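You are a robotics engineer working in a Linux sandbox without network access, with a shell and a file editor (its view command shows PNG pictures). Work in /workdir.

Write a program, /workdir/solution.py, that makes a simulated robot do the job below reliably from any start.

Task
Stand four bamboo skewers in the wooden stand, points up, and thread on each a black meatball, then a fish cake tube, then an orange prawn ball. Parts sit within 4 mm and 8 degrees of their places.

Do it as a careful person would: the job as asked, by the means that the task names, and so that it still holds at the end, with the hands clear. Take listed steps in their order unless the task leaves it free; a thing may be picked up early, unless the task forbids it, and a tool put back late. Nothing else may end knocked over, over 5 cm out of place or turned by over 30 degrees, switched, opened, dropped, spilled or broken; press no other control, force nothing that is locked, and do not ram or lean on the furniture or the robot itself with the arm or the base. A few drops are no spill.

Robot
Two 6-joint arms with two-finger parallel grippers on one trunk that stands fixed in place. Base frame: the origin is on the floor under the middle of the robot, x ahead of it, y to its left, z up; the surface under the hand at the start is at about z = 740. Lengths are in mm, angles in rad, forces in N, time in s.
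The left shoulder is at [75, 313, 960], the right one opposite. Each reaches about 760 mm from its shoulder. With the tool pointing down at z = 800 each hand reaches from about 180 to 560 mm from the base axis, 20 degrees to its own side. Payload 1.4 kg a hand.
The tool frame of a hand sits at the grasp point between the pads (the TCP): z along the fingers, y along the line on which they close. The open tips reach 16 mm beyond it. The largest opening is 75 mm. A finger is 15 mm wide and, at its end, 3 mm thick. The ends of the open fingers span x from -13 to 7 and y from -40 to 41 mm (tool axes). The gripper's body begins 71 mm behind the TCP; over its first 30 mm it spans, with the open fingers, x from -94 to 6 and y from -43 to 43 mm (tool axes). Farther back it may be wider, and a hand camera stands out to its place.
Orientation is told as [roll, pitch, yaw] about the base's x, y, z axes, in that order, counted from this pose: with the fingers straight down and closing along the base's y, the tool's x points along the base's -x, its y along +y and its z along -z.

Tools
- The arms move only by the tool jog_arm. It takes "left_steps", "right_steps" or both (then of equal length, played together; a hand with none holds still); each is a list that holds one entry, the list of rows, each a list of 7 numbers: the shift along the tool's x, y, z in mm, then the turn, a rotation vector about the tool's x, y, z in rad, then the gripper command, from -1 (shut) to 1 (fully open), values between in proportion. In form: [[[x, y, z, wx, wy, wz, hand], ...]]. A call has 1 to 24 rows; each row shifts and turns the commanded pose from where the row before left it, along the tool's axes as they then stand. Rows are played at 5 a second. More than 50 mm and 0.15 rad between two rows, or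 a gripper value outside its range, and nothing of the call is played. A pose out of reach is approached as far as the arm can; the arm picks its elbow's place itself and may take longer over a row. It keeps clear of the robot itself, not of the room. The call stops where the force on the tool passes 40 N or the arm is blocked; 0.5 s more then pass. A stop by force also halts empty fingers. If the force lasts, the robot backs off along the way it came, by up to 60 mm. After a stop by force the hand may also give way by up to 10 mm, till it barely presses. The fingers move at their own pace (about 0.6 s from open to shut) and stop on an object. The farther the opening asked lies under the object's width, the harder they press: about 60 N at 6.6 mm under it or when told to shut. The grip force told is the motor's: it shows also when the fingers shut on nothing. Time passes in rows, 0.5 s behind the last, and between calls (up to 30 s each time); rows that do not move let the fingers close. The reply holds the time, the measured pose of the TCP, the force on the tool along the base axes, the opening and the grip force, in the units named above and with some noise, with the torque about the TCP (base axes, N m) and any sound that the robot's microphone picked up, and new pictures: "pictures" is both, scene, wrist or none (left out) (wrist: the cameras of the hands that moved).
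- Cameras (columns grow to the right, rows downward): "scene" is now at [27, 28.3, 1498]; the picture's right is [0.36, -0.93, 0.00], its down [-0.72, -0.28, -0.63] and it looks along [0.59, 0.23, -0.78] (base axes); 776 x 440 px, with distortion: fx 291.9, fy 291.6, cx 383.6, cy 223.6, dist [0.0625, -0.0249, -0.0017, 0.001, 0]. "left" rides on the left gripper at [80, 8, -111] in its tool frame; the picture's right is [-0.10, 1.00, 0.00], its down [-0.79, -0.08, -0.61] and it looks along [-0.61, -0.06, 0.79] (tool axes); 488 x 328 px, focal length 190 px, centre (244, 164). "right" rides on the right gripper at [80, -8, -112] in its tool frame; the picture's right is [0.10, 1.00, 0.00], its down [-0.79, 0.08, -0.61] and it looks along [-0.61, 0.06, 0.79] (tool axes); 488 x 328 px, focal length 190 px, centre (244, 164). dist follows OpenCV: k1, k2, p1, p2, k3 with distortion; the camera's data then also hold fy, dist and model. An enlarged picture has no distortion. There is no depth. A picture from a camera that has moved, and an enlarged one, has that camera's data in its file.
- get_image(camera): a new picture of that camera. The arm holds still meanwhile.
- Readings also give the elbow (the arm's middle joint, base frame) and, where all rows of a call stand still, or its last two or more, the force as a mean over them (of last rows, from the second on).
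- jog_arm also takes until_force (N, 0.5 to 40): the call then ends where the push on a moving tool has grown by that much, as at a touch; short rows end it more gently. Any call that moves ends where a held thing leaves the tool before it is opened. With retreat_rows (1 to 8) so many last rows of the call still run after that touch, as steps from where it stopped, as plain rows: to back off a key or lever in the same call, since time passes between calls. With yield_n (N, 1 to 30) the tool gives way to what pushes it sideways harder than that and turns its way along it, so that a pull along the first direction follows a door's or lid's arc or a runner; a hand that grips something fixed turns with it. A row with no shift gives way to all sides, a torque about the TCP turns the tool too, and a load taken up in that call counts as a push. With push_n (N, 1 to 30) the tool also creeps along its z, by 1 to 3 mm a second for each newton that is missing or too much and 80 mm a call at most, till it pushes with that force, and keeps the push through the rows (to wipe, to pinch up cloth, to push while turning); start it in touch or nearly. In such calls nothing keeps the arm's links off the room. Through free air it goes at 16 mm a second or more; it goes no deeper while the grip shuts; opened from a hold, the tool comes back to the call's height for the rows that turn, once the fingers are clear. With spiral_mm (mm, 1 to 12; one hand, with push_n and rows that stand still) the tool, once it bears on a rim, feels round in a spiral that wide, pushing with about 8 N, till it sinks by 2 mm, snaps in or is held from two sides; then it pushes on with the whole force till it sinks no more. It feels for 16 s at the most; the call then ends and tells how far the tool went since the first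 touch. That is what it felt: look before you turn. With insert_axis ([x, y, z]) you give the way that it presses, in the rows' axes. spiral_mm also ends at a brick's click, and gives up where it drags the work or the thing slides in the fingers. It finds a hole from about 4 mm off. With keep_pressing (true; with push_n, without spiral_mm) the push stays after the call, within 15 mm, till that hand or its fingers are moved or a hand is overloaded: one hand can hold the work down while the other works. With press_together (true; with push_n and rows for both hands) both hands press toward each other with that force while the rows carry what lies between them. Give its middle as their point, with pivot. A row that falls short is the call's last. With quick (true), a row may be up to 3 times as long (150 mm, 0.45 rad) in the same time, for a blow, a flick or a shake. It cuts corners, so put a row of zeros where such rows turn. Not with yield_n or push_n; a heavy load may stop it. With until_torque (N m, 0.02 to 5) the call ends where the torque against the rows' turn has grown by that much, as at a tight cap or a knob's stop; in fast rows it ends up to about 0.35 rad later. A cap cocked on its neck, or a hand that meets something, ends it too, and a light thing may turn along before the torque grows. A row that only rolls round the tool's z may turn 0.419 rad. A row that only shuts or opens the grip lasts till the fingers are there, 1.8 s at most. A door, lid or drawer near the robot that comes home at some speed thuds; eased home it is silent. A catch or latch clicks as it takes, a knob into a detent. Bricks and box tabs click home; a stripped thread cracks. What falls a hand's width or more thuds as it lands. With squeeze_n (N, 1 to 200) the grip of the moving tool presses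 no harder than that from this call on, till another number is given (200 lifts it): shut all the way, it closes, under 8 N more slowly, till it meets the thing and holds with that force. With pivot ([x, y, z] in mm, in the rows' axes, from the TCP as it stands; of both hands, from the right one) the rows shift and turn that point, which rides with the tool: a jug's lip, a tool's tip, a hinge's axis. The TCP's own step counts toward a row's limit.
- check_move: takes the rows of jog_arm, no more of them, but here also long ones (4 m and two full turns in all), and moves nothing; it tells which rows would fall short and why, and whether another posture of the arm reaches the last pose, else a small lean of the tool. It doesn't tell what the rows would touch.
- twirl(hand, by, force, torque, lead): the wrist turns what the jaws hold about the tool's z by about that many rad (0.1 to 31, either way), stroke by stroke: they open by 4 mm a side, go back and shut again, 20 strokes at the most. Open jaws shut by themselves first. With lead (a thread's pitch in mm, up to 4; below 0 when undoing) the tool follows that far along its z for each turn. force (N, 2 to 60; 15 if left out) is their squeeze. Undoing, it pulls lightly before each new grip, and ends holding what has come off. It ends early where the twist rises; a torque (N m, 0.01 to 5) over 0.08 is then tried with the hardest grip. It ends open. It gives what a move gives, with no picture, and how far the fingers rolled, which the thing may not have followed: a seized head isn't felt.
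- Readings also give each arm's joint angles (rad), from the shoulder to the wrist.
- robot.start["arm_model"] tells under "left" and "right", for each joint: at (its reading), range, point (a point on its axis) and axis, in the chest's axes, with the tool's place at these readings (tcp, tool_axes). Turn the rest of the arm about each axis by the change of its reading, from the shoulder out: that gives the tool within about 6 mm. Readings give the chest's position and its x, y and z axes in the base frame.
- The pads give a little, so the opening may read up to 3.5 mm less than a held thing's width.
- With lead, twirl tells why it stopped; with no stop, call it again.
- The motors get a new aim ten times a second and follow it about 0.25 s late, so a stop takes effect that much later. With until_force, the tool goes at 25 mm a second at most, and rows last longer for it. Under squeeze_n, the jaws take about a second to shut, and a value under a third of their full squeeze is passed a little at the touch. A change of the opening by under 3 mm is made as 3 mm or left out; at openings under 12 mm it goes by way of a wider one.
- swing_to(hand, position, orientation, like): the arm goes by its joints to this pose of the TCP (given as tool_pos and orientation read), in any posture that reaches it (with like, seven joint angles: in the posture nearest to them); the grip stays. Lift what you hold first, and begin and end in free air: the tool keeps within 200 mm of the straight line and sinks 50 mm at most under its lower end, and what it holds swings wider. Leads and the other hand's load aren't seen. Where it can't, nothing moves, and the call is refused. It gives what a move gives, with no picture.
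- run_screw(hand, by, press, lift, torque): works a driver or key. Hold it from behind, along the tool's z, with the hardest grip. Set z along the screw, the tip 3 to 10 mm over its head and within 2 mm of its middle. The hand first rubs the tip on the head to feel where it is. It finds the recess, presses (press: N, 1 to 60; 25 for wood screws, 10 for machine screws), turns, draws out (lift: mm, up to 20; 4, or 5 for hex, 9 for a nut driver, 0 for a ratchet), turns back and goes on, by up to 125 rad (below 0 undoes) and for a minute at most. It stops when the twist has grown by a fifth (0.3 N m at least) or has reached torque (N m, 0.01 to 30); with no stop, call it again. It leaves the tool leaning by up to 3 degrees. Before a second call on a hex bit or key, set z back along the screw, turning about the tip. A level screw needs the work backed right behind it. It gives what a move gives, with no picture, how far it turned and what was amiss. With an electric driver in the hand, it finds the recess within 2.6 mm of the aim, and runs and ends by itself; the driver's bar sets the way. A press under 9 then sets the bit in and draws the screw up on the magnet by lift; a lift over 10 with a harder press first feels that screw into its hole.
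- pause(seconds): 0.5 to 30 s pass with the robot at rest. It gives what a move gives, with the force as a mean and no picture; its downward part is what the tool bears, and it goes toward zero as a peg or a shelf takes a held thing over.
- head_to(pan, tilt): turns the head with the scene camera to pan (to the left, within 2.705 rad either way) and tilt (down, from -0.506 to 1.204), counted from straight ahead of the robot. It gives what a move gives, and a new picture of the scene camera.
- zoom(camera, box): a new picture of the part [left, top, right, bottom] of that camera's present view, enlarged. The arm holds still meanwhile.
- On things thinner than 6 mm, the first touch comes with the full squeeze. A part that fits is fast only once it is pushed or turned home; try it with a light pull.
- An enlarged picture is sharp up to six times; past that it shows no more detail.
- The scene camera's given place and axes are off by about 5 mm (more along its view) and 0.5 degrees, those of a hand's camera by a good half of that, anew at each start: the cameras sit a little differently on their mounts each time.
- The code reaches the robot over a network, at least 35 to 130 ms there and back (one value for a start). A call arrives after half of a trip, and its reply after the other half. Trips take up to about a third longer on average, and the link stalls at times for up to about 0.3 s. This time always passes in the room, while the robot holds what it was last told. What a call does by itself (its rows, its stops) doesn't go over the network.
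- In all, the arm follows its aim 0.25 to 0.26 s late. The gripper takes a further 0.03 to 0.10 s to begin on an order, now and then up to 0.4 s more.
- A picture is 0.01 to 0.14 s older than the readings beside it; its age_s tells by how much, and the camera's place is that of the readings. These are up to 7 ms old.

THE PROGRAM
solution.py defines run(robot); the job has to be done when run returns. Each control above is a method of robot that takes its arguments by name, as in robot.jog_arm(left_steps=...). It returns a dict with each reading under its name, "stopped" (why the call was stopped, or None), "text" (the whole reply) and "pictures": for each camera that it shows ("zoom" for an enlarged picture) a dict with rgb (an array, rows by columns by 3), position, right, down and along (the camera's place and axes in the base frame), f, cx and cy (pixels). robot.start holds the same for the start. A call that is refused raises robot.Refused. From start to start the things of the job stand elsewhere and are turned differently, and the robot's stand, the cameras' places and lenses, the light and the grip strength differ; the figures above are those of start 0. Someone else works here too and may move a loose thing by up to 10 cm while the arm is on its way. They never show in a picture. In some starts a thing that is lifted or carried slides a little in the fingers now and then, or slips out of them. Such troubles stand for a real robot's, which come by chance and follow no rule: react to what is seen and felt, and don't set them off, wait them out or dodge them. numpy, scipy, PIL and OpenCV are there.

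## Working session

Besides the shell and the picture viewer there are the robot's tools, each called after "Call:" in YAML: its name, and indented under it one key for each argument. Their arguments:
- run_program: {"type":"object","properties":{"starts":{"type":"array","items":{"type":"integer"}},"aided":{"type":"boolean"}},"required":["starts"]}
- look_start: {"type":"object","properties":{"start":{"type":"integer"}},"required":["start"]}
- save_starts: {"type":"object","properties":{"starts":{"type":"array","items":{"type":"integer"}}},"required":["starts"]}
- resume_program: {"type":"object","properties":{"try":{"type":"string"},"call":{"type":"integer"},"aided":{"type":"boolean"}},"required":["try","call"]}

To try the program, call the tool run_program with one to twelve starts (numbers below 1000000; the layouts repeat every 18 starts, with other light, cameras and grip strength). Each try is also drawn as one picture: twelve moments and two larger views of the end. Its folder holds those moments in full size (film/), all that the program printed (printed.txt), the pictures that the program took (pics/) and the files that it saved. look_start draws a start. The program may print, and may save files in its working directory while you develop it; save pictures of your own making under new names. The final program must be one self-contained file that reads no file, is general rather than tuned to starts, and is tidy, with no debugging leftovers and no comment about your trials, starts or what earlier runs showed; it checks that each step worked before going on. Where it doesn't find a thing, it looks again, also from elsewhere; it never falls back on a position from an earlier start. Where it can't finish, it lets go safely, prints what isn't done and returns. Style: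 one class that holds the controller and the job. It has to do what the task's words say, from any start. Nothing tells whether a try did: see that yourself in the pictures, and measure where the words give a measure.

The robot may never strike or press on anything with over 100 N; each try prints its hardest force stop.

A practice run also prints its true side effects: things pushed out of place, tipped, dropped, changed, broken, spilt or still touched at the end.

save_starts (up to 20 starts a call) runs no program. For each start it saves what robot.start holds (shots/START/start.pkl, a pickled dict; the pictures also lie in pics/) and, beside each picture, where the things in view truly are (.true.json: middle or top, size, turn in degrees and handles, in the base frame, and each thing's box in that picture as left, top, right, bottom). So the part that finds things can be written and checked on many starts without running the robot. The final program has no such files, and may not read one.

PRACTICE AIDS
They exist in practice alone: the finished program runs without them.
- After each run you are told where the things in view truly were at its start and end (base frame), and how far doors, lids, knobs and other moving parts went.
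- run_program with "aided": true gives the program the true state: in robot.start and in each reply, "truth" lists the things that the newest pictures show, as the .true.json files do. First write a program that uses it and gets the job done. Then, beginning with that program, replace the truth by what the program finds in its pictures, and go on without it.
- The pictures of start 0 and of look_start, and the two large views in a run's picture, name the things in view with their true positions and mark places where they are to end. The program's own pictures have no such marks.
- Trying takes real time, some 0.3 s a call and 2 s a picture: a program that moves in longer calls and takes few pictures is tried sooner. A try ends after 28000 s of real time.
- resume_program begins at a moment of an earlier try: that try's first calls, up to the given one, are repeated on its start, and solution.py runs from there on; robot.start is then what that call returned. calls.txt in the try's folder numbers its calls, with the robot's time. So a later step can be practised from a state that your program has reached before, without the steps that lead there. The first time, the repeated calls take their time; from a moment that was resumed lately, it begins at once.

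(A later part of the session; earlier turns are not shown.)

```bash
cd /workdir && cat src/00_head.py src/01_const.py src/10_geom.py src/20_arm.py
```

```text
"""Stand four skewers in the wooden stand and thread a meatball, a tube and a prawn ball on each.

Lengths are in mm and angles in rad; poses are 4 x 4 matrices in the base frame.
The arm's readings are several degrees off, so every hand picture is matched to the edges of
the stand, holder and board, and a Kalman filter learns each arm's errors from the matches.
"""
from functools import partial
from itertools import product
from types import SimpleNamespace as Record

import cv2
import numpy as np
from scipy.linalg import block_diag
from scipy.ndimage import map_coordinates, maximum_filter1d
from scipy.spatial.distance import cdist
from scipy.spatial.transform import Rotation

DEG = np.pi / 180
UP = np.array([0.0, 0.0, 1.0])
TOOL_DOWN = np.diag([-1.0, 1.0, -1.0])
JOINTS = [0, 1, 3, 4, 5, 6]

# The kit. Boxes are (low corner, high corner) about their own middle, with z over the floor.
COUNT = 4
TABLE_Z = 740.0
BOARD_Z = 750.0
STAND = np.array([[-44.9, -115.0, 751.9], [44.9, 115.0, 787.5]])
LABEL = np.array([[-37.15, -50.25, 788.15], [-18.85, 50.25, 788.15]])
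HOLDER = np.array([[-14.0, -79.8, 750.3], [14.0, 79.8, 785.7]])
BOARD = np.array([[-159.0, -359.0, TABLE_Z], [158.6, 359.0, 749.7]])
BOARD_FROM_HOLDER = np.array([-110.0, 240.2, 0.0])
STAND_SLOTS = (75.0, 25.0, -25.0, -75.0)
HOLDER_SLOTS = (-59.8, -19.8, 20.2, 60.2)
CARD = np.array([[180.0, -260.0, TABLE_Z], [300.0, 260.0, 1080.0]])

# A skewer, along its z from the foot: a flat paddle that is wide along y, then the round shaft.
# Round bodies are rows of (radius, z); hues are the ranges of what the function hues gives.
# The fingers come at a thing with its opening, and hold a piece of food at the width of its grip.
HOLDER_FLOOR = 760.0
STAND_FLOOR = 762.0
PADDLE = np.array([[-2.0, -5.5, 0.0], [2.0, 5.5, 50.0]])
TIP = np.array([0.0, 0.0, 148.0])
SKEWER = Record(name="skewer", body=[(2, 50), (2, 140), (0.6, 148)], opening=16.0,
                hues=[(-0.01, 0.16), (0.08, 0.45)])

# The food in the order of threading; its hole runs along z. It is let go of at one height on the
# skewer (release) and slides to another (seat).
# tint holds the ranges of the median hues and of the median brightness against the surroundings.
FOOD_OPENING = 39.0
BALL = [(13.25 * np.sin(a), 13.25 * np.cos(a)) for a in np.linspace(20, 160, 15) * DEG]
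MEATBALL = Record(name="meatball", body=BALL, radius=13.25, half=12.5, seat=62.0, release=89.5,
                  opening=FOOD_OPENING, grip=24.5,
                  hues=[(-0.06, 0.06), (-0.08, 0.08)], tint=[(-0.05, 0.06), (-0.06, 0.07), (0.0, 0.55)])
TUBE = Record(name="fish cake tube", body=[(9.3, 13), (10.8, 11), (10.8, -11), (9.3, -13)],
              radius=10.8, half=13.0, seat=87.5, release=89.5, opening=FOOD_OPENING, grip=20.0,
              hues=[(-0.02, 0.3), (0.02, 0.4)], tint=[(0.02, 0.13), (0.035, 0.16), (0.35, 1.5)])
PRAWN = Record(name="prawn ball", body=BALL, radius=13.25, half=12.5, seat=113.0, release=114.5,
               opening=FOOD_OPENING, grip=25.8,
               hues=[(0.1, 0.45), (0.12, 0.7)], tint=[(0.15, 0.4), (0.18, 0.6), (0.25, 1.5)])
FOOD = (MEATBALL, TUBE, PRAWN)
TUBE_BORE = 5.0
HOLE_PLAY = 1.3

# The arms.
FULL_OPENING = 75.0
FULL_SQUEEZE = 200.0
SKEWER_SQUEEZE = 15.0
FOOD_SQUEEZE = 2.5
LEAST_STROKE = 3.0
LEAST_HOLD = 0.4
TRUNK = np.array([[-300.0, -420.0, 0.0], [178.0, 420.0, 865.0]])
CLEARANCES = (16.0, 14.0, 10.0, 6.0)
STRAIGHT_ELBOW = 0.24
WRIST = np.array([-45.0, 0.0, -185.0])
WRIST_REACH = 600.0
JOINT_LAG = np.array([0.007, 0.021, 0.013, 0.014, 0.007, 0.009])
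LINK_WEIGHTS = np.array([13.7, 9.8, 4.4, 3.9, 6.9])
SLACK = np.array([0.14, 0.05, 0.02, 0.02, 0.1, 0.07]) * DEG
PLAY_WIDTH = 0.003

# An arm's errors, six of each: joint offsets, sag per N m, gear slack, the shoulder's pose,
# what is left at the present place, and the camera's mount.
LOCAL = slice(24, 30)
ERROR_MEAN = np.r_[np.zeros(12), -SLACK, np.zeros(18)]
ERROR_SPREAD = np.r_[np.array([1.2, 1.2, 1.2, 2.2, 2.5, 4.0]) * DEG,
                     np.array([0.01, 0.08, 0.1, 0.4, 1.2, 0.3]) * DEG,
                     np.full(6, 0.04 * DEG),
                     8, 8, 8, np.array([0.7, 1.3, 0.7]) * DEG,
                     0.45, 0.45, 0.4, np.full(3, 0.08 * DEG),
                     3, 3, 3, np.full(3, 0.35 * DEG)]

SCENE_SPREAD = np.r_[5, 5, 8, np.full(3, 0.5 * DEG)]
MOUNT_SPREAD = np.r_[4, 4, 4, np.full(3, 0.3 * DEG)]

# The hand in its tool frame. A finger is told by rows of z, front x, back x and thickness.
FINGER = np.array([[15.5, -6, 5, 2.4], [-12, -31, 6, 6.5], [-32, -50, 7, 14.5], [-43, -62, 7.5, 19],
                   [-52, -90, 8, 23], [-66, -94, 8, 24]])
FINGERTIP = np.array([4.3, 1.6, 14.9])
PALM = np.array([[-94.0, -46.0, -92.0], [8.0, 46.0, -63.0]])
GRASP = np.array([-1.0, 0.0, 7.5])
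PROFILE_STEP = 0.1
MAP_STEP = 2.0
TABLE_MAP = ((-400, 190), (-640, 640))
DIRECTIONS = np.array([[np.sqrt(1 - z * z) * np.cos(2.39996 * k), np.sqrt(1 - z * z) * np.sin(2.39996 * k), z]
                       for k, z in enumerate((np.arange(3000) + 0.5) / 3000)])

# Rows of swing and tilt (degrees), distance from the stand's middle, and height.
CALIBRATION_POSES = ((0, 15, 110, 960), (0, 40, 130, 900), (-20, 25, 90, 900), (25, 30, 90, 890),
                     (0, 48, 70, 880), (0, 10, 100, 870))
THREADING_TILTS = np.arange(15, 61, 5) * DEG
ALL_TILTS = np.arange(-30, 56, 5) * DEG
SKEWER_GRIP = np.array([0.0, 0.0, 88.0])
MOST_LEAN = 1.0 * DEG
MOST_STEPS = 110
MOST_TROUBLES = 14
LEAN_PIVOT = np.array([0.0, 0.0, 12.0])
LEAN_SPREAD = np.diag([0.6, 0.6, 0.8, 2 * DEG, 2 * DEG, 1 * DEG])

def unit(v):
    v = np.asarray(v, float)
    return v / np.maximum(np.linalg.norm(v, axis=-1, keepdims=True), 1e-12)


def turn(vector):
    return Rotation.from_rotvec(vector).as_matrix()


def turn_vector(axes):
    return Rotation.from_matrix(axes).as_rotvec()


def turn_onto(a, b):
    """The least rotation that takes the unit vector a to b."""
    normal = np.cross(a, b)
    return turn(unit(normal) * np.arctan2(np.linalg.norm(normal), np.dot(a, b)))


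def pose(position=(0, 0, 0), axes=None):
    axes = np.eye(3) if axes is None else np.asarray(axes)
    matrix = np.tile(np.eye(4), np.broadcast_shapes(np.shape(position)[:-1], axes.shape[:-2]) + (1, 1))
    matrix[..., :3, 3], matrix[..., :3, :3] = position, axes
    return matrix


def inverse(matrix):
    return np.linalg.inv(matrix)


def carry(matrix, points):
    """Points carried by a pose, or by each of many."""
    points = np.asarray(points, float)
    origin = matrix[..., None, :3, 3] if points.ndim > 1 else matrix[..., :3, 3]
    return points @ np.swapaxes(matrix[..., :3, :3], -1, -2) + origin


def shifted(matrix, shift):
    return pose(matrix[..., :3, 3] + shift, matrix[..., :3, :3])


def nudged(matrix, step):
    """The pose shifted by step[:3] and turned about its own origin by step[3:]."""
    return pose(matrix[..., :3, 3] + step[..., :3], turn(step[..., 3:6]) @ matrix[..., :3, :3])


def difference(to, origin):
    """The step that nudges origin to the other pose."""
    spin = turn_vector(to[..., :3, :3] @ np.swapaxes(origin[..., :3, :3], -1, -2))
    return np.concatenate([to[..., :3, 3] - origin[..., :3, 3], spin], -1)


def pose_gap(a, b):
    """How far poses are apart, with a turn counted by the way that it takes the wrist."""
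    shape = np.broadcast_shapes(a.shape, b.shape)
    step = difference(*(np.broadcast_to(matrix, shape).reshape(-1, 4, 4) for matrix in (a, b)))
    return np.linalg.norm(step * [1, 1, 1, 200, 200, 200], axis=-1).reshape(shape[:-2])


def flat_pose(x, y, yaw):
    return pose((x, y, 0), turn(UP * yaw))


def tool_axes(heading, tilt):
    """Axes of a tool that leans from straight down by tilt, towards heading; of arrays, by tilt and then heading."""
    lean = turn(np.multiply.outer(tilt, [0, -1, 0])) @ TOOL_DOWN
    return turn(np.multiply.outer(heading, UP)) @ (lean[:, None] if np.ndim(tilt) else lean)


def gripping(point, axes):
    """The pose of a tool with these axes that has the point between its pads."""
    return pose(point - axes @ GRASP, axes)


def bearing(vector):
    return np.arctan2(vector[..., 1], vector[..., 0])


def angle_between(a, b):
    return np.arccos(np.clip(np.sum(unit(a) * unit(b), -1), -1, 1))


def between(start, end, step):
    """Poses on the straight way from one pose to another, at most step mm apart."""
    way = difference(end, start)
    count = int(max(np.linalg.norm(way[:3]), 280 * np.linalg.norm(way[3:])) / step) + 1
    return nudged(start, np.outer(np.arange(1, count + 1) / count, way))


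def spheres(points, radius):
    points = np.reshape(points, (-1, 3))
    return np.c_[points, np.broadcast_to(radius, len(points))]


def corners(box):
    return np.array([[box[i, 0], box[j, 1], box[k, 2]] for i in (0, 1) for j in (0, 1) for k in (0, 1)])


def box_distance(box, points):
    outside = np.maximum(box[0] - points, points - box[1])
    return np.linalg.norm(np.maximum(outside, 0), axis=-1) + np.minimum(outside.max(-1), 0)


def spaced(a, b, step):
    count = max(2, int(np.linalg.norm(np.subtract(b, a)) / step))
    return a + np.subtract(b, a) * (np.arange(count)[:, None] + 0.5) / count


def with_pose(view, matrix):
    return Record(**{**vars(view), "pose": matrix})


def project(view, points):
    local = (np.asarray(points, float) - view.pose[:3, 3]) @ view.pose[:3, :3]
    depth = np.maximum(local[..., 2:], 1e-3)
    return view.centre + view.f * local[..., :2] / depth


def rays(view, pixels):
    flat = (np.asarray(pixels, float) - view.centre) / view.f
    return unit(np.concatenate([flat, np.ones_like(flat[..., :1])], -1) @ view.pose[:3, :3].T)


def at_height(view, pixels, z):
    ray = rays(view, pixels)
    return view.pose[:3, 3] + ray * (z - view.pose[2, 3]) / ray[..., 2:]


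def in_picture(view, pixels, margin=2.0):
    size = np.array(view.rgb.shape[1::-1])
    return np.all((pixels > margin) & (pixels < size - margin), -1)


def sample(image, pixels):
    where = [pixels[..., 1] - 0.5, pixels[..., 0] - 0.5]
    if image.ndim == 2:
        return map_coordinates(image, where, order=1, mode="nearest")
    return np.stack([sample(image[..., k], pixels) for k in range(image.shape[2])], -1)


def blurred(image, sigma):
    return cv2.GaussianBlur(np.asarray(image, np.float32), (0, 0), sigma)


def hues(rgb):
    """How much redder than green, and how much greener than blue, a colour is."""
    red, green, blue = np.moveaxis(rgb + 3.0, -1, 0)
    return (red - green) / (red + green), (green - blue) / (green + blue)


def peak(strength, offsets, width):
    """Place and height of the strongest peak in each row; a peak at a row's end has height 0."""
    best = strength.argmax(1)
    height = strength.max(1)
    weight = np.maximum(strength - 0.6 * height[:, None], 0) * (np.abs(offsets - offsets[best, None]) < width)
    place = (weight * offsets).sum(1) / (weight.sum(1) + 1e-9)
    return place, height * (best > 0) * (best < len(offsets) - 1)


def find_steps(image, pixels, normals, reach, half=0.5):
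    """The strongest rise of the image (or change of a colour image) along each normal."""
    offsets = np.arange(-reach, reach + half / 4, half / 2)
    across = np.arange(-reach - half, reach + half * 1.25, half / 2)[:len(offsets) + 4]
    profile = sample(image, pixels[:, None] + normals[:, None] * across[:, None])
    rise = profile[:, 4:] - profile[:, :-4]
    place, height = peak(np.linalg.norm(rise, axis=-1) if rise.ndim == 3 else rise, offsets, 3.2 * half)
    return pixels + normals * place[:, None], height


def picture_normals(view, points, directions, outward):
    """Pixels of points on edges, and the edges' normals in the picture on the outward side."""
    pixels = project(view, points)
    along = unit(project(view, points + 0.2 * directions) - pixels)
    normals = along[:, ::-1] * [-1, 1]
    side = np.sum((project(view, points + 0.2 * outward) - pixels) * normals, -1)
    return pixels, normals * np.where(side < 0, -1, 1)[:, None]


def box_outline(box, eye, step):
    """Points, directions and outward vectors along the edges that bound a box seen from eye."""
    points, directions, outward = [], [], []
    for axis in range(3):
        a, b = [k for k in range(3) if k != axis]
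        if box[1, axis] <= box[0, axis]:
            continue
        for i in (0, 1):
            for j in (0, 1):
                if ((eye[a] - box[i, a]) * (2 * i - 1) > 0) == ((eye[b] - box[j, b]) * (2 * j - 1) > 0):
                    continue
                ends, out = box.copy(), np.zeros(3)
                ends[:, a], ends[:, b] = box[i, a], box[j, b]
                out[a], out[b] = 2 * i - 1, 2 * j - 1
                line = spaced(ends[0], ends[1], step)
                points.append(line)
                directions.append(np.tile(np.eye(3)[axis], (len(line), 1)))
                outward.append(np.tile(out, (len(line), 1)))
    return np.vstack(points), np.vstack(directions), np.vstack(outward)


def rim_outline(box, sides, step):
    """The same along chosen sides (near, right, far, left) of a box's top."""
    loop = [[box[i, 0], box[j, 1], box[1, 2]] for i, j in ((0, 1), (0, 0), (1, 0), (1, 1), (0, 1))]
    lines = [(spaced(np.array(loop[k]), loop[k + 1], step), unit(np.subtract(loop[k + 1], loop[k]))) for k in sides]
    directions = np.vstack([np.tile(direction, (len(line), 1)) for line, direction in lines])
    return np.vstack([line for line, _ in lines]), directions, np.cross(directions, UP)


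def hidden_by_box(box, place, eye, points):
    """Which points lie behind the box at that place, seen from eye."""
    origin = carry(inverse(place), eye)
    ray = carry(inverse(place), points) - origin
    ray = np.where(np.abs(ray) < 1e-9, 1e-9, ray)
    crossings = np.array([(corner - origin) / ray for corner in box])
    enter, leave = crossings.min(0).max(-1), crossings.max(0).min(-1)
    return (enter < leave) & (enter < 1) & (leave > 0)


def hidden_by_spheres(balls, eye, points):
    """Which points have one of the spheres between them and the eye."""
    sight = unit(points - eye)
    depth = sight @ (balls[:, :3] - eye).T
    aside = np.sum((balls[:, :3] - eye) ** 2, 1) - depth ** 2
    nearer = depth < np.linalg.norm(points - eye, axis=1, keepdims=True) + balls[:, 3] / 2
    return np.any((aside < balls[:, 3] ** 2) & (depth > 0) & nearer, 1)


def revolved(body):
    angles = np.arange(40) * np.pi / 20
    return np.array([[radius * np.cos(a), radius * np.sin(a), z] for radius, z in body for a in angles])


def silhouette(vertices, eye, step):
    """Points along the outline of a convex body seen from eye, and outward vectors across the sight."""
    frame = turn_onto(UP, unit(vertices.mean(0) - eye))
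    local = (vertices - eye) @ frame
    loop = vertices[cv2.convexHull((100 * local[:, :2] / local[:, 2:]).astype(np.float32), returnPoints=False)[:, 0]]
    sides = np.roll(loop, -1, 0) - loop
    outward = unit(np.cross(sides, loop - eye))
    outward *= np.sign(np.sum(outward * (loop - vertices.mean(0)), 1, keepdims=True))
< truncated lines 358-373 >
...in standard deviations; spread is a square root of the prior
    covariance of x, whose prior mean is 0.
    """
    size = spread.shape[1]
    z = np.zeros(size)
    for _ in range(6):
        errors = residuals(spread @ z)
        slope = np.stack([residuals(spread @ (z + 0.01 * e)) - errors for e in np.eye(size)], 1) / 0.01
        weight = 1 / (1 + (errors / scale) ** 2)
        normal = slope.T @ (slope * weight[:, None]) + np.eye(size)
        step = np.linalg.solve(normal, slope.T @ (weight * errors) + z)
        z -= step
        if np.abs(slope @ step).max(initial=0) < 0.02 * np.min(scale):
            break
    return spread @ z, spread @ np.linalg.inv(normal) @ spread.T


class SkewerJob:
    """The controller and the job. A step that doesn't work raises RuntimeError."""

    # ------------------------------------------------------------------ arms and their errors

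    def __init__(self, robot):
        self.robot = robot
        self.reply = robot.start
        self.troubles = (RuntimeError, ValueError, IndexError, cv2.error, robot.Refused)
        self.random = np.random.default_rng(0)
        self.arms = [self.describe_arm("left", 1), self.describe_arm("right", -1)]
        self.left, self.right = self.arms
        self.stand = self.holder = self.board = self.scene_fix = None
        self.parts, self.skewers, self.clutter = [], [], np.zeros((0, 4))
        self.busy, self.surveyed = self.right, False

    def describe_arm(self, name, side):
        start = self.robot.start
        model = start["arm_model"][name]
        chest = pose(start["chest position"], np.transpose(start["chest axes"]))
        arm = Record(name=name, side=side, at=np.array(model["at"])[JOINTS], range=np.array(model["range"])[JOINTS],
                     points=carry(chest, np.array(model["point"])[JOINTS]),
                     axes=unit(np.array(model["axis"])[JOINTS] @ chest[:3, :3].T),
                     home=chest @ pose(model["tcp"], turn(turn_vector(np.transpose(model["tool_axes"])))))
        arm.twists = np.zeros((6, 4, 4))
        arm.twists[:, :3, :3] = np.cross(np.eye(3), arm.axes[:, None])
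        arm.twists[:, :3, 3] = np.cross(arm.points, arm.axes)
        arm.q, arm.play = arm.at.copy(), np.zeros(6)
        arm.errors, arm.covariance = ERROR_MEAN.copy(), np.diag(ERROR_SPREAD ** 2)
        arm.lag = np.outer([-1, 1], JOINT_LAG)
        arm.read = arm.command = self.read_pose(arm, start)
        arm.mount = inverse(arm.read) @ self.view_of(start["pictures"][name]).pose
        arm.tool_fix, arm.grip, arm.width, arm.load = np.eye(4), 1.0, FULL_OPENING, None
        arm.calibrated, arm.watch, arm.way_out, arm.aim, arm.shunned = False, None, None, None, []
        arm.finger_views = []
        arm.aside = pose([250, 470 * side, 1000], tool_axes(28 * DEG * side, 0))
        return arm

    @staticmethod
    def read_pose(arm, reply):
        axes = Rotation.from_euler("xyz", reply[arm.name + "_orientation"]).as_matrix() @ TOOL_DOWN
        return pose(reply[arm.name + "_tool_pos"], axes)

    @staticmethod
    def chain(arm, q):
        """The tool's pose and the joints' points and axes, for one or many sets of joint angles."""
        angle = (q - arm.at)[..., None, None]
        steps = np.eye(4) + np.sin(angle) * arm.twists + (1 - np.cos(angle)) * (arm.twists @ arm.twists)
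        frames = [steps[..., 0, :, :]]
        for joint in range(1, 6):
            frames.append(frames[-1] @ steps[..., joint, :, :])
        frames = np.stack(frames, -3)
        points = (frames[..., :3, :3] @ arm.points[..., None])[..., 0] + frames[..., :3, 3]
        return frames[..., 5, :, :] @ arm.home, points, (frames[..., :3, :3] @ arm.axes[..., None])[..., 0]

    @staticmethod
    def jacobian(point, points, axes):
        return np.swapaxes(np.concatenate([np.cross(axes, point[..., None, :] - points), axes], -1), -1, -2)

    def solve(self, arm, targets, q=None):
        """Joint angles for tool poses, and how far (rad) they stay from a limit or a straight elbow."""
        targets = np.asarray(targets)
        if q is None:
            q = np.tile([0.0, 0.7, 1.3, 0.3, np.pi / 2, 0.0], targets.shape[:-2] + (1,))
            q[..., 0] = bearing(carry(targets, WRIST) - arm.points[0]) * np.sign(arm.axes[0, 2])
        weights = np.array([1, 1, 1, 200, 200, 200.0])
        for _ in range(25):
            tool, points, axes = self.chain(arm, q)
            error = difference(targets, tool) * weights
            if np.abs(error).max() < 0.02:
                break
            slope = self.jacobian(tool[..., :3, 3], points, axes) * weights[:, None]
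            across = np.swapaxes(slope, -1, -2)
            step = np.linalg.solve(across @ slope + 20 * np.eye(6), across @ error[..., None])[..., 0]
            q = q + step * np.minimum(1, 0.4 / np.maximum(np.abs(step).max(-1, keepdims=True), 1e-9))
            q[..., 2] = np.maximum(q[..., 2], STRAIGHT_ELBOW + 0.03)
        margin = np.minimum(q - arm.range[:, 0], arm.range[:, 1] - q).min(-1)
        margin = np.minimum(margin, (q[..., 2] - STRAIGHT_ELBOW) / 2)
        return q, np.where(np.abs(error).max(-1) < 0.5, margin, -1.0)

    def bend(self, arm, q, play, errors):
        """What takes the read pose of the camera at these joint angles to its true pose."""
        offset, sag, slack, base, local, mount = errors.reshape(6, 6)
        tool, points, axes = self.chain(arm, q)
        hand = carry(tool, [-40, 0, -85])[..., None, :]
        masses = np.concatenate([(points[..., 1:3, :] + points[..., 2:4, :]) / 2, points[..., 4:, :], hand], -2)
        borne = np.triu(np.ones((6, 5)), -1) * LINK_WEIGHTS
        levers = borne @ masses - borne.sum(1)[:, None] * points
        torque = np.sum(axes * np.cross(levers, -UP), -1) / 1000
        bent = self.chain(arm, q + offset + sag * torque + slack * play)[0]
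        shoulder = pose(arm.points[0])
        bent = nudged(nudged(shoulder, base) @ inverse(shoulder) @ bent, local)
        return bent @ arm.mount @ nudged(np.eye(4), mount) @ inverse(tool @ arm.mount)

    def tool(self, arm):
        """The true pose of the tool, as well as it is known."""
        return self.bend(arm, arm.q, arm.play, arm.errors) @ arm.read @ arm.tool_fix

    def joints_for(self, arm, target, q=None):
        """The joint readings at which the tool truly has the target pose, and their margin."""
        q, margin = self.solve(arm, target, q)
        for _ in range(2):
            fix = self.bend(arm, q, np.clip(arm.play + (q - arm.q) / PLAY_WIDTH, -1, 1), arm.errors)
            q, margin = self.solve(arm, inverse(fix) @ target @ inverse(arm.tool_fix), q)
        return q, margin

    def take_readings(self, reply):
        self.reply = reply
        for arm in self.arms:
            arm.width = reply[arm.name + "_gripper_width"]
            self.follow(arm, self.read_pose(arm, reply), np.array(reply[arm.name + "_joint angles"])[JOINTS])
            self.carry_load(arm)

    def carry_load(self, arm):
        if arm.load is not None:
            arm.load.pose = self.tool(arm) @ arm.hold

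    def follow(self, arm, read, seed):
        """Take a new read pose; the part of the error that is local fades with the way gone."""
        q = self.solve(arm, read, seed)[0]
        step = difference(read, arm.read)
        keep = np.exp(-(np.linalg.norm(step[:3]) + 200 * np.linalg.norm(step[3:])) / 120)
        fade = np.ones(36)
        fade[LOCAL] = keep
        arm.errors = arm.errors * fade
        arm.covariance = arm.covariance * np.outer(fade, fade) + np.diag((1 - fade ** 2) * ERROR_SPREAD ** 2)
        arm.play = np.clip(arm.play + (q - arm.q) / PLAY_WIDTH, -1, 1)
        arm.q, arm.read = q, read

    # ------------------------------------------------------------------ motion

    def play_rows(self, arm, commands, rest=0, **options):
        """Send the arm through commanded poses. Returns whether it ran to the end."""
        poses, last = [], arm.command
        for command in commands:
            step = difference(command, last)
            count = int(max(np.linalg.norm(step[:3]) / 45, np.linalg.norm(step[3:]) / 0.14)) + 1
            poses += [nudged(last, step * k / count) for k in range(1, count + 1)]
            last = command
        poses += [last] * rest
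        for first in range(0, len(poses), 24):
            rows = []
            for command in poses[first:first + 24]:
                step = inverse(arm.command) @ command
                rows.append([*np.round(step[:3, 3], 4).tolist(), *np.round(turn_vector(step[:3, :3]), 6).tolist(), arm.grip])
                arm.command = command
            self.take_readings(self.robot.jog_arm(**{arm.name + "_steps": [rows]}, **options))
            if self.reply["stopped"]:
                arm.command = arm.read
                return False
            if "out of reach" in self.reply["text"] or np.linalg.norm(arm.read[:3, 3] - arm.command[:3, 3]) > 45:
                self.stay(arm)
                return False
        return True

    def stay(self, arm):
        """Make the place where an arm is its commanded one."""
        position, orientation, like = (self.reply[arm.name + key] for key in ("_tool_pos", "_orientation", "_joint angles"))
        arm.command = arm.read
        self.take_readings(self.robot.swing_to(hand=arm.name, position=position, orientation=orientation, like=like))

    def drive(self, arm, path):
        """Move through joint angles, commanding each joint ahead by what its friction costs."""
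        lead = self.solve(arm, arm.command, arm.q)[0] - arm.q
        last, commands, sense = arm.q, [], np.zeros(6)
        for q in path:
            moving = np.abs(q - last) > 0.0007
            sense = np.where(moving, np.sign(q - last), sense)
            wanted = np.where(sense > 0, arm.lag[1], np.where(sense < 0, arm.lag[0], lead))
            if not commands and np.abs(wanted - lead).max() > 0.008:
                commands.append(last + lead + 0.75 * (wanted - lead))
            last = np.where(moving, q, last)
            commands.append(last + wanted)
        commands = np.clip(commands, arm.range[:, 0] + 0.01, arm.range[:, 1] - 0.01)
        commands[:, 2] = np.maximum(commands[:, 2], STRAIGHT_ELBOW + 0.05)
        offset = arm.command @ inverse(self.chain(arm, arm.q + lead)[0])
        done = self.play_rows(arm, list(offset @ self.chain(arm, commands)[0]), 1)
        if done:
            for joint in np.flatnonzero(sense):
                side = int(sense[joint] > 0)
                surplus = commands[-1, joint] - arm.q[joint] - arm.lag[side, joint]
                arm.lag[side, joint] += 0.35 * np.clip(surplus, -0.012, 0.012)
        return done

    def move(self, arm, path):
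        """Drive along a path, and go on where it is told that the load is gone while the fingers still feel it."""
        for _ in range(3):
            if self.drive(arm, path):
                return
            if "left the tool" not in (self.reply["stopped"] or "") or not self.feels_load(arm):
                break
            path = path[np.linalg.norm(path - arm.q, axis=1).argmin():]
        raise RuntimeError(f"the {arm.name} arm didn't get through ({self.reply['stopped'] or 'it fell short'})")

    def glide(self, arm, target, step=12.0):
        """Move the tool straight to a true pose, step mm a row."""
        arm.aim, path = target, between(self.tool(arm), target, step)
        q, margin = self.joints_for(arm, path, np.tile(arm.q, (len(path), 1)))
        if margin.min() < 0.005:
            raise RuntimeError(f"the {arm.name} hand can't reach {np.round(target[:3, 3])}")
        self.move(arm, q)

    def joint_motions(self, arm, point):
        """How a point of the tool moves with each joint, in columns."""
        return self.jacobian(carry(arm.read, point), *self.chain(arm, arm.q)[1:])[:3]

    def settle(self, arm, point, goal, allowed, way=UP, tries=9):
        """Bring a point of the tool to the goal, within so many mm ahead, sideways and up along the way.

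        As few and as light joints as possible make the steps, since the heavy ones stick and slip.
        Returns whether it got there.
        """
        for attempt in range(tries + 1):
            tool = self.tool(arm)
            side = unit(tool[:3, 1] * [1, 1, 0])
            frame = inverse(np.transpose([np.cross(side, UP), side, way / way[2]]) * allowed)
            error = frame @ (goal - carry(tool, point))
            if np.abs(error).max() <= 1 or attempt == tries:
                return np.abs(error).max() <= 1
            slope = frame @ self.joint_motions(arm, point)
            for joints in ([3], [4], [3, 4], [1], [1, 3, 4], [2, 3, 4], [0, 1, 2, 3]):
                step = np.zeros(6)
                step[joints] = np.linalg.lstsq(slope[:, joints], error, rcond=None)[0]
                if np.abs(error - slope @ step).max() < 0.6 and np.abs(step).max() < 0.025:
                    break
            self.move(arm, [arm.q + step])

    def enter(self, arm, point, goal, depth, allowed):
        """Lower a point of the tool through the goal by the shoulder alone, whose arc is true to a hair.

        Returns whether the point could be lined up for it.
        """
        arc = self.joint_motions(arm, point)[:, 1]
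        self.settle(arm, point, goal + 11 * arc / arc[2], (2 * allowed, 2 * allowed, 3), arc, tries=2)
        if not self.settle(arm, point, goal + 6 * arc / arc[2], (allowed, allowed, 2), arc):
            return False
        for _ in range(3):
            way_left = carry(self.tool(arm), point)[2] - goal[2] + depth
            if way_left > 0.3 * depth:
                self.move(arm, arm.q - np.outer([0.5, 1], np.eye(6)[1] * min(way_left, depth + 7) / arc[2]))
        return True

    def set_opening(self, arm, opening, squeeze=FULL_SQUEEZE):
        arm.grip = float(np.clip(2 * opening / FULL_OPENING - 1, -1, 1))
        for _ in range(3):
            self.play_rows(arm, [], 1, squeeze_n=squeeze)
            if abs(arm.width - opening) < 1.5 or (arm.width > opening and self.feels_load(arm)):
                break

    def feels_load(self, arm):
        return self.reply[arm.name + "_finger_force"] > LEAST_HOLD and arm.width > 1.0

    def grip(self, arm, kind):
        """Close the fingers on a thing of this kind. Returns whether they feel it.

        Soft food is taken with the gripper's least stroke from just outside it. That stroke is made
        in full when less is asked, so the fingers end beyond their aim and press no further.
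        """
        if kind is SKEWER:
            self.set_opening(arm, 0.0, SKEWER_SQUEEZE)
            return self.feels_load(arm)
        for narrower in (0.0, 0.5, 1.0):
            self.set_opening(arm, kind.grip + LEAST_STROKE - narrower)
            self.set_opening(arm, arm.width - 0.7 * LEAST_STROKE)
            if self.feels_load(arm):
                return True
            self.set_opening(arm, kind.opening)
        return False
```

```bash
cd /workdir && cat src/60_handle.py
```

```text
    # ------------------------------------------------------------------ gripping and letting go

    def approach(self, arm, thing, point, axes, way_in):
        """Travel to where the hand comes at a point of a thing from, with the other arm watching."""
        self.watch(self.other(arm))
        self.busy = arm
        target = gripping(carry(thing.pose, point) + way_in, axes)
        if abs(arm.width - thing.kind.opening) > 3:
            self.set_opening(arm, thing.kind.opening)
        self.travel(arm, target)
        arm.way_out = target

    def sight(self, arm, thing, point):
        """Find a thing anew in the hand's own picture, so that the two agree. Returns the picture."""
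        self.look(arm)
        if thing.kind is SKEWER:
            view = self.look_closely(arm, carry(thing.pose, point), 80)
            place, share = self.fit_thing(thing, [view], np.diag([1.5, 1.5, 1.0, 0.8 * DEG, 0.8 * DEG, 0]), LEAN_PIVOT)
        else:
            view = self.look_closely(arm, thing.pose[:3, 3], 35)
            place, share = self.fit_thing(thing, [view], np.diag([2.0, 2.0, 1.5, 0, 0, 0]))
        if share < 0.5:
            raise RuntimeError(f"the {thing.kind.name} is no longer where it was seen")
        thing.pose = place
        return view

    def close_on(self, arm, thing, point, axes):
        """Bring the pads about a point of a thing, and grip it gently."""
        self.glide(arm, gripping(carry(thing.pose, point) + 3 * UP, axes))
        self.sight(arm, thing, point)
        if not self.settle(arm, GRASP, carry(thing.pose, point), (2.0, 1.0, 2.0)):
            raise RuntimeError(f"the {arm.name} hand didn't come to rest at the {thing.kind.name}")
        hold = inverse(self.tool(arm)) @ thing.pose
        if not self.grip(arm, thing.kind):
            self.set_opening(arm, thing.kind.opening)
            raise RuntimeError(f"the {arm.name} fingers don't feel the {thing.kind.name}")
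        axes = hold[:3, :3] if thing.kind.body is BALL else turn_onto(hold[:3, 2], unit(hold[:3, 2] * [1, 0, 1])) @ hold[:3, :3]
        arm.load, arm.hold = thing, pose(carry(hold, point) * [1, 0, 1] - axes @ point, axes)
        self.carry_load(arm)

    def let_go(self, arm):
        self.set_opening(arm, arm.load.kind.opening, SKEWER_SQUEEZE if arm.load.kind is SKEWER else FOOD_SQUEEZE)
        arm.load = None

    def draw_back(self, arm):
        """Leave a tight spot by the way that the hand came in."""
        way_out, arm.way_out = arm.way_out, None
        if way_out is not None:
            self.glide(arm, way_out, 8)

    def close_views(self, arm, point, half_width):
        """A point as the arm's own camera and that of the watching arm see it."""
        self.look(arm)
        return [self.look_closely(eye, point, half_width) for eye in (arm, self.other(arm))]

    def measure_load(self, arm, views):
        """Find how the load sits between the fingers, in which it may have slid or turned."""
        self.check_load(arm)
        thing, side = arm.load, self.tool(arm)[:3, 1]
        across = unit(np.cross(side, thing.pose[:3, 2]))
        axes = np.transpose([across, side, np.cross(across, side)])
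        shifts, turns = ((2, 0.8, 10), (1, 3, 3)) if thing.kind is SKEWER else ((2, 0.8, 2), (0, 5 * (thing.kind is TUBE), 0))
        spread = block_diag(axes * shifts, axes * turns * DEG)
        pivot, best, most = carry(inverse(arm.hold), GRASP), None, 0.45
        for turned, wider in ((0, 1), (0, 3), (0, 2), (5, 2), (-5, 2), (10, 2), (-10, 2), (15, 2), (-15, 2)):
            turning = pose(GRASP, turn([0, turned * turns[1] * DEG, 0])) @ pose(-GRASP)
            thing.pose = self.tool(arm) @ turning @ arm.hold
            place, share = self.fit_thing(thing, views, wider * spread, pivot)
            if share - 0.04 * (wider - 1) - 0.005 * abs(turned) > most:
                best, most = place, share
            if most > 0.75:
                break
        if best is not None:
            arm.hold = inverse(self.tool(arm)) @ best
        self.carry_load(arm)
        if best is None:
            raise RuntimeError(f"the {thing.kind.name} doesn't show in the {arm.name} hand")

    def check_load(self, arm):
        """Make sure that a hand still has its load. Fingers that feel nothing try a light squeeze."""
        if arm.load is None or self.feels_load(arm):
            return
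        self.set_opening(arm, 0.0, FOOD_SQUEEZE)
        if not self.feels_load(arm):
            lost, arm.load = arm.load, None
            self.skewers = [skewer for skewer in self.skewers if skewer is not lost]
            self.parts = [part for part in self.parts if part is not lost]
            raise RuntimeError(f"the {lost.kind.name} is no longer in the {arm.name} hand")

    # ------------------------------------------------------------------ skewers

    @staticmethod
    def slot_visits(slot, hold):
        """Tool poses with a skewer over a slot and in it, and after letting go."""
        inside = slot @ inverse(hold)
        return [shifted(inside, 42 * UP), inside, shifted(inside, 40 * np.cross(UP, inside[..., :3, 1]))]

    def fetch_skewer(self):
        """Draw a skewer from the holder with a grip that suits a free slot."""
        grips = tool_axes(np.arange(-50, 61, 5) * DEG, np.arange(30, 56, 5) * DEG).reshape(-1, 3, 3)
        waiting = [skewer for skewer in self.skewers if skewer.slot is None]
        for (_, slot), skewer, arm in product(self.free_slots(), waiting, (self.right, self.left)):
            holds = inverse(gripping(carry(skewer.pose, SKEWER_GRIP), grips)) @ skewer.pose
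            visits = self.slot_visits(slot, holds) + self.slot_visits(skewer.pose, holds)
            scores = self.rate(arm, visits, SKEWER.opening, self.things(skewer))
            if scores.max() > 0:
                break
        else:
            raise RuntimeError("no further skewer is within reach")
        axes = grips[scores.argmax()]
        self.approach(arm, skewer, SKEWER_GRIP, axes, 40 * np.cross(UP, axes[:, 1]))
        self.sight(arm, skewer, SKEWER_GRIP)
        self.close_on(arm, skewer, SKEWER_GRIP, axes)
        arm.way_out = shifted(self.tool(arm), 42 * UP)
        self.draw_back(arm)
        self.check_load(arm)

    def insert_skewer(self, arm, slot):
        """Stand the held skewer in a slot and let go of it."""
        skewer = arm.load
        self.travel(arm, shifted(slot, 50 * UP) @ inverse(arm.hold))
        self.watch(self.other(arm))
        rim = slot[:3, 3] + (STAND[1, 2] - STAND_FLOOR) * UP
        for _ in range(6):
            self.draw_back(arm)
            self.glide(arm, shifted(slot, 41 * UP) @ inverse(arm.hold), 7)
            arm.way_out = self.tool(arm)
            self.measure_load(arm, self.close_views(arm, carry(skewer.pose, TIP / 2), 115))
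            if np.linalg.norm(difference(skewer.pose, slot)[3:]) > 2.5 * DEG or not self.enter(arm, arm.hold[:3, 3], rim, 6, 0.7):
                continue
            self.measure_load(arm, self.close_views(arm, carry(skewer.pose, TIP / 2), 115))
            if skewer.pose[2, 3] < rim[2] - 2.5 and np.linalg.norm((skewer.pose[:3, 3] - rim)[:2]) < 3:
                break
        else:
            raise RuntimeError("the skewer didn't go into its slot")
        for height in (11, 2):
            self.glide(arm, shifted(slot, height * UP) @ inverse(arm.hold), 4)
        self.settle(arm, carry(arm.hold, SKEWER_GRIP), carry(slot, SKEWER_GRIP) + 1.5 * UP, (1.0, 1.0, 2.0), tries=4)
        self.let_go(arm)
        skewer.pose, arm.way_out = slot, self.slot_visits(slot, arm.hold)[-1]
        self.draw_back(arm)
        if not self.measure_skewer(skewer, self.close_views(arm, carry(slot, TIP / 2), 115), slot):
            raise RuntimeError("the skewer doesn't show in its slot")

    def stand_skewer(self, arm, slots):
        """Stand the held skewer in the first of these slots that it can reach."""
        for index, slot in slots:
            either_way = slot @ pose(axes=turn([0 * UP, np.pi * UP]))
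            scores = self.rate(arm, self.slot_visits(either_way, arm.hold), SKEWER.opening, self.things())
            if scores.max() > 0:
                skewer = arm.load
                self.insert_skewer(arm, either_way[scores.argmax()])
                skewer.slot = index
                return
        raise RuntimeError("no free slot is within reach with the skewer as it is held")

    # ------------------------------------------------------------------ food

    @staticmethod
    def way_in(axes):
        return 45 * UP + 15 * np.cross(UP, axes[..., 1])

    @staticmethod
    def headings(arm, point):
        return bearing(point - arm.points[0]) + np.arange(-84, 85, 12) * DEG

    @staticmethod
    def is_upright(part):
        return abs(part.pose[2, 2]) > np.cos(10 * DEG)

    @staticmethod
    def upright_tilt(axis):
        """The tool's tilt at which a held axis, given in the tool frame, is upright."""
        return (np.arctan2(axis[..., 0], axis[..., 2]) + 75 * DEG) % np.pi - 75 * DEG

    def rate_grips(self, arm, part, tilts, things):
        """Scores and tool axes of the grips across a part's hole, by tilt and heading."""
        centre = part.pose[:3, 3] + 1.5 * UP
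        headings = self.headings(arm, centre) if self.is_upright(part) else bearing(part.pose[:3, 2]) + np.array([0, np.pi])
        grips = tool_axes(headings, tilts)
        visits = [gripping(centre, grips), gripping(centre + self.way_in(grips), grips)]
        return self.rate(arm, visits, FOOD_OPENING, things, centre[2] - 10), grips

    def rate_threading(self, arm, skewer, kind, tilts):
        """Scores and tool axes of the ways to thread a kind of food on a skewer, by tilt and heading."""
        tip = carry(skewer.pose, TIP)
        grips = tool_axes(self.headings(arm, tip)[3:-3], tilts)
        visits = [gripping(tip + height * UP, grips) for height in (38, kind.release - TIP[2])]
        return self.rate(arm, visits, FOOD_OPENING, self.things(skewer, *self.food_on(skewer))), grips

    def rests_flat(self, part):
        """Whether a part stands upright, and not propped against the board's edge."""
        gap = box_distance(BOARD, carry(inverse(self.board), part.pose[:3, 3]))
        return self.is_upright(part) and (part.pose[2, 3] > BOARD_Z + 8 or gap > part.kind.radius + 1.2)

    def skewers_to_be(self):
        return self.standing() + [Record(kind=SKEWER, pose=slot, slot=index) for index, slot in self.free_slots()]

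    def threading_scores(self, skewers, kind=TUBE):
        """For each arm and tilt, how well it can thread on the hardest of these skewers."""
        return [np.min([self.rate_threading(arm, skewer, kind, THREADING_TILTS)[0].max(1) for skewer in skewers], 0) for arm in self.arms]

    def plan_threading(self, part, threading_scores):
        """The best arm and grip for threading a part, with all skewers standing. Its score is 0 if there is none."""
        best = Record(score=0.0)
        for arm, limits in zip(self.arms, threading_scores):
            tilts = THREADING_TILTS[limits > 0]
            if len(tilts) and self.rests_flat(part):
                scores, grips = self.rate_grips(arm, part, tilts, self.things(part) + self.skewers_to_be())
                scores = np.minimum(scores, limits[limits > 0, None]) + 0.05 * scores
                scores *= 1 - 0.2 * np.abs(tilts[:, None] - 35 * DEG) + 0.02 * (arm is self.busy)
                if scores.max() > best.score:
                    best = Record(score=scores.max(), arm=arm, part=part, axes=grips.reshape(-1, 3, 3)[scores.argmax()])
        return best

    def plan_moving(self, part):
        """The best arm and grip for setting a part down upright elsewhere. Its score is 0 if there is none."""
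        best = Record(score=0.0)
        for arm in self.arms:
            scores, grips = self.rate_grips(arm, part, ALL_TILTS, self.things(part))
            needed = self.upright_tilt(part.pose[:3, 2] @ grips)
            scores *= np.exp(-np.maximum(np.abs(needed - 15 * DEG) - 30 * DEG, 0) / (15 * DEG))
            if scores.max() > best.score:
                best = Record(score=scores.max(), arm=arm, part=part, axes=grips.reshape(-1, 3, 3)[scores.argmax()])
        return best

    def fetch_food(self, plan, skewer):
        """Pick a part up for a skewer, or for setting it down again if that is None.

        If a closer look shows its hole to lie otherwise than thought, it is left for a new plan.
        """
        arm, part, axes = plan.arm, plan.part, plan.axes
        point = 1.5 * part.pose[2, :3]
        self.approach(arm, part, point, axes, self.way_in(axes))
        axis = part.pose[:3, 2]
        self.orient(part, self.sight(arm, part, point))
        if abs(axis @ part.pose[:3, 2]) > np.cos(15 * DEG) or len(part.views) > 4:
            self.close_on(arm, part, 1.5 * part.pose[2, :3], axes)
            arm.bound_for = None if skewer is None else skewer.slot
            self.draw_back(arm)
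            self.check_load(arm)
        arm.way_out = None

    def free_spots(self, arm):
        """Level places, the handiest first, with nothing near them."""
        spots = carry(self.board, np.mgrid[-260:100:20, -400:401:20, 0:1].reshape(3, -1).T)
        spots[:, 2] = self.floor_under(spots)
        rings = spots[:, None] + 32 * np.array([turn(UP * angle)[:, 0] for angle in np.arange(8) * np.pi / 4])
        free = np.all(self.floor_under(rings) == spots[:, 2:], 1) & (spots[:, 2] <= BOARD_Z)
        balls = np.vstack([self.clutter, *map(self.placed_spheres, self.things())])
        free &= np.all(cdist(spots, balls[:, :3]) - balls[:, 3] > 45, 1)
        free &= ~self.behind_fixtures(self.scene, spots, 25)
        spots = spots[free]
        cost = np.abs(np.linalg.norm((spots - arm.points[0])[:, :2], axis=1) - 430)
        return spots[np.argsort(cost + 0.3 * np.linalg.norm(spots - self.stand[:3, 3], axis=1))]

    def plan_setting_down(self, arm):
        """Where the held part can be set down, upright if it can, and the tool's pose for it."""
        part, needed = arm.load, self.upright_tilt(arm.hold[:3, 2])
        tilts = sorted([needed, *ALL_TILTS], key=lambda tilt: abs(tilt - needed) + 9 * (abs(tilt - 12 * DEG) > 45 * DEG))
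        threading_scores = self.threading_scores(self.skewers_to_be())
        for tilt, spot in product(tilts[:8], self.free_spots(arm)[:120:4]):
            placed = Record(kind=part.kind, pose=pose(spot + part.kind.half * UP))
            scores, grips = self.rate_grips(arm, placed, tilt, self.things())
            if scores.max() > 0.8 and self.plan_threading(placed, threading_scores).score > 0.8:
                axes = grips[scores.argmax()]
                return pose(placed.pose[:3, 3] + UP - axes @ arm.hold[:3, 3], axes)
        raise RuntimeError(f"there is no place to set the {part.kind.name} down")

    def set_down(self, arm):
        """Set the held part down where it can be picked up for threading."""
        target = self.plan_setting_down(arm)
        self.travel(arm, shifted(target, self.way_in(target[:3, :3])))
        arm.way_out = self.tool(arm)
        self.look(arm)
        self.check_load(arm)
        self.glide(arm, shifted(target, 5 * UP), 8)
        centre = arm.load.pose[:3, 3]
        rest = np.r_[centre[:2], self.floor_under(centre) + arm.load.kind.half + 0.5]
        self.settle(arm, arm.hold[:3, 3], rest, (4, 4, 1.0), tries=3)
        self.let_go(arm)
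        self.draw_back(arm)

    @staticmethod
    def carrying(arm, centre, axes):
        """The tool's pose, with axes near these, at which the held part is upright and has this centre."""
        held = axes @ arm.hold[:3, 2]
        axes = turn_onto(held * np.sign(held[2]), UP) @ axes
        return pose(centre - axes @ arm.hold[:3, 3], axes)

    def sight_threading(self, arm, skewer):
        """Find the held part and the skewer in the same pictures. Returns the part's centre in the skewer's frame."""
        views = self.close_views(arm, carry(skewer.pose, TIP), 70)
        self.measure_load(arm, views)
        if not self.measure_skewer(skewer, views, self.slots()[skewer.slot]):
            raise RuntimeError("the skewer is no longer where it was seen")
        return carry(inverse(skewer.pose), arm.load.pose[:3, 3])

    def thread(self, arm, skewer):
        """Slip the held part over a skewer's point and bring it to its seat. Returns whether it went on."""
        part, misses = arm.load, 0
        for _ in range(6):
            tilt = self.upright_tilt(arm.hold[:3, 2])
            scores, grips = self.rate_threading(arm, skewer, part.kind, tilt)
            if scores.max() == 0 or np.abs(THREADING_TILTS - tilt).min() > 8 * DEG or misses == 2:
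                break
            axes = grips[scores.argmax()]
            self.travel(arm, self.carrying(arm, carry(skewer.pose, TIP) + 38 * UP, axes))
            self.watch(self.other(arm))
            self.glide(arm, self.carrying(arm, carry(skewer.pose, TIP) + 28 * UP, axes), 7)
            arm.way_out = self.tool(arm)
            self.sight_threading(arm, skewer)
            mouth = carry(arm.hold, -part.kind.half * np.sign(part.pose[2, 2]) * UP)
            if abs(part.pose[2, 2]) > np.cos(6 * DEG) and self.enter(arm, mouth, carry(skewer.pose, TIP), 11, 1.0):
                centre = self.sight_threading(arm, skewer)
                if np.linalg.norm(centre[:2]) < 4 and centre[2] < TIP[2] + part.kind.half - 6:
                    self.glide(arm, self.carrying(arm, carry(skewer.pose, TIP) - 12 * UP, axes), 4)
                    self.seat(arm, skewer, skewer.pose[:3, 3])
                    return True
                misses += 1
            self.draw_back(arm)
        return False

    def seat(self, arm, skewer, foot):
        """Bring the part on a skewer down over a point at the skewer's foot, let go of it and see that it sits."""
        part, slot, axes = arm.load, self.slots()[skewer.slot], self.tool(arm)[:3, :3]
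        goal = foot + part.kind.release * UP
        for height in np.linspace(part.pose[2, 3] - goal[2], 0, int(abs(part.pose[2, 3] - goal[2]) / 14) + 2)[1:]:
            self.glide(arm, self.carrying(arm, goal + (height + 1) * UP, axes), 4)
        self.measure_load(arm, self.close_views(arm, part.pose[:3, 3], 50))
        self.settle(arm, arm.hold[:3, 3], goal, (0.7, 0.9, 1.5), tries=5)
        self.let_go(arm)
        part.skewer, part.pose = skewer, skewer.pose @ pose(part.kind.seat * UP)
        arm.way_out = shifted(self.tool(arm), 65 * UP)
        self.draw_back(arm)
        views = self.close_views(arm, carry(slot, 95 * UP), 90)
        self.measure_skewer(skewer, views, slot)
        if not self.is_seated(part, views):
            raise RuntimeError(f"the {part.kind.name} doesn't show in its seat")

    def straighten(self, skewer):
        """Take a full skewer that leans in its slot by its last part, and set it upright with that as a counterweight."""
        part = max(self.food_on(skewer), key=lambda part: part.kind.seat)
        arm, scores, grips = max(((arm, *self.rate_threading(arm, skewer, part.kind, THREADING_TILTS[2:6])) for arm in self.arms),
                                 key=lambda choice: choice[1].max())
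        if scores.max() == 0:
            raise RuntimeError("a skewer that leans is not within reach")
        axes = grips.reshape(-1, 3, 3)[scores.argmax()]
        self.approach(arm, part, np.zeros(3), axes, 65 * UP)
        self.watch(self.other(arm))
        self.sight(arm, part, np.zeros(3))
        self.close_on(arm, part, np.zeros(3), axes)
        part.skewer, arm.bound_for = None, skewer.slot
        self.seat(arm, skewer, skewer.pose[:3, 3] - HOLE_PLAY * unit(skewer.pose[:3, 2] * [1, 1, 0]))
```

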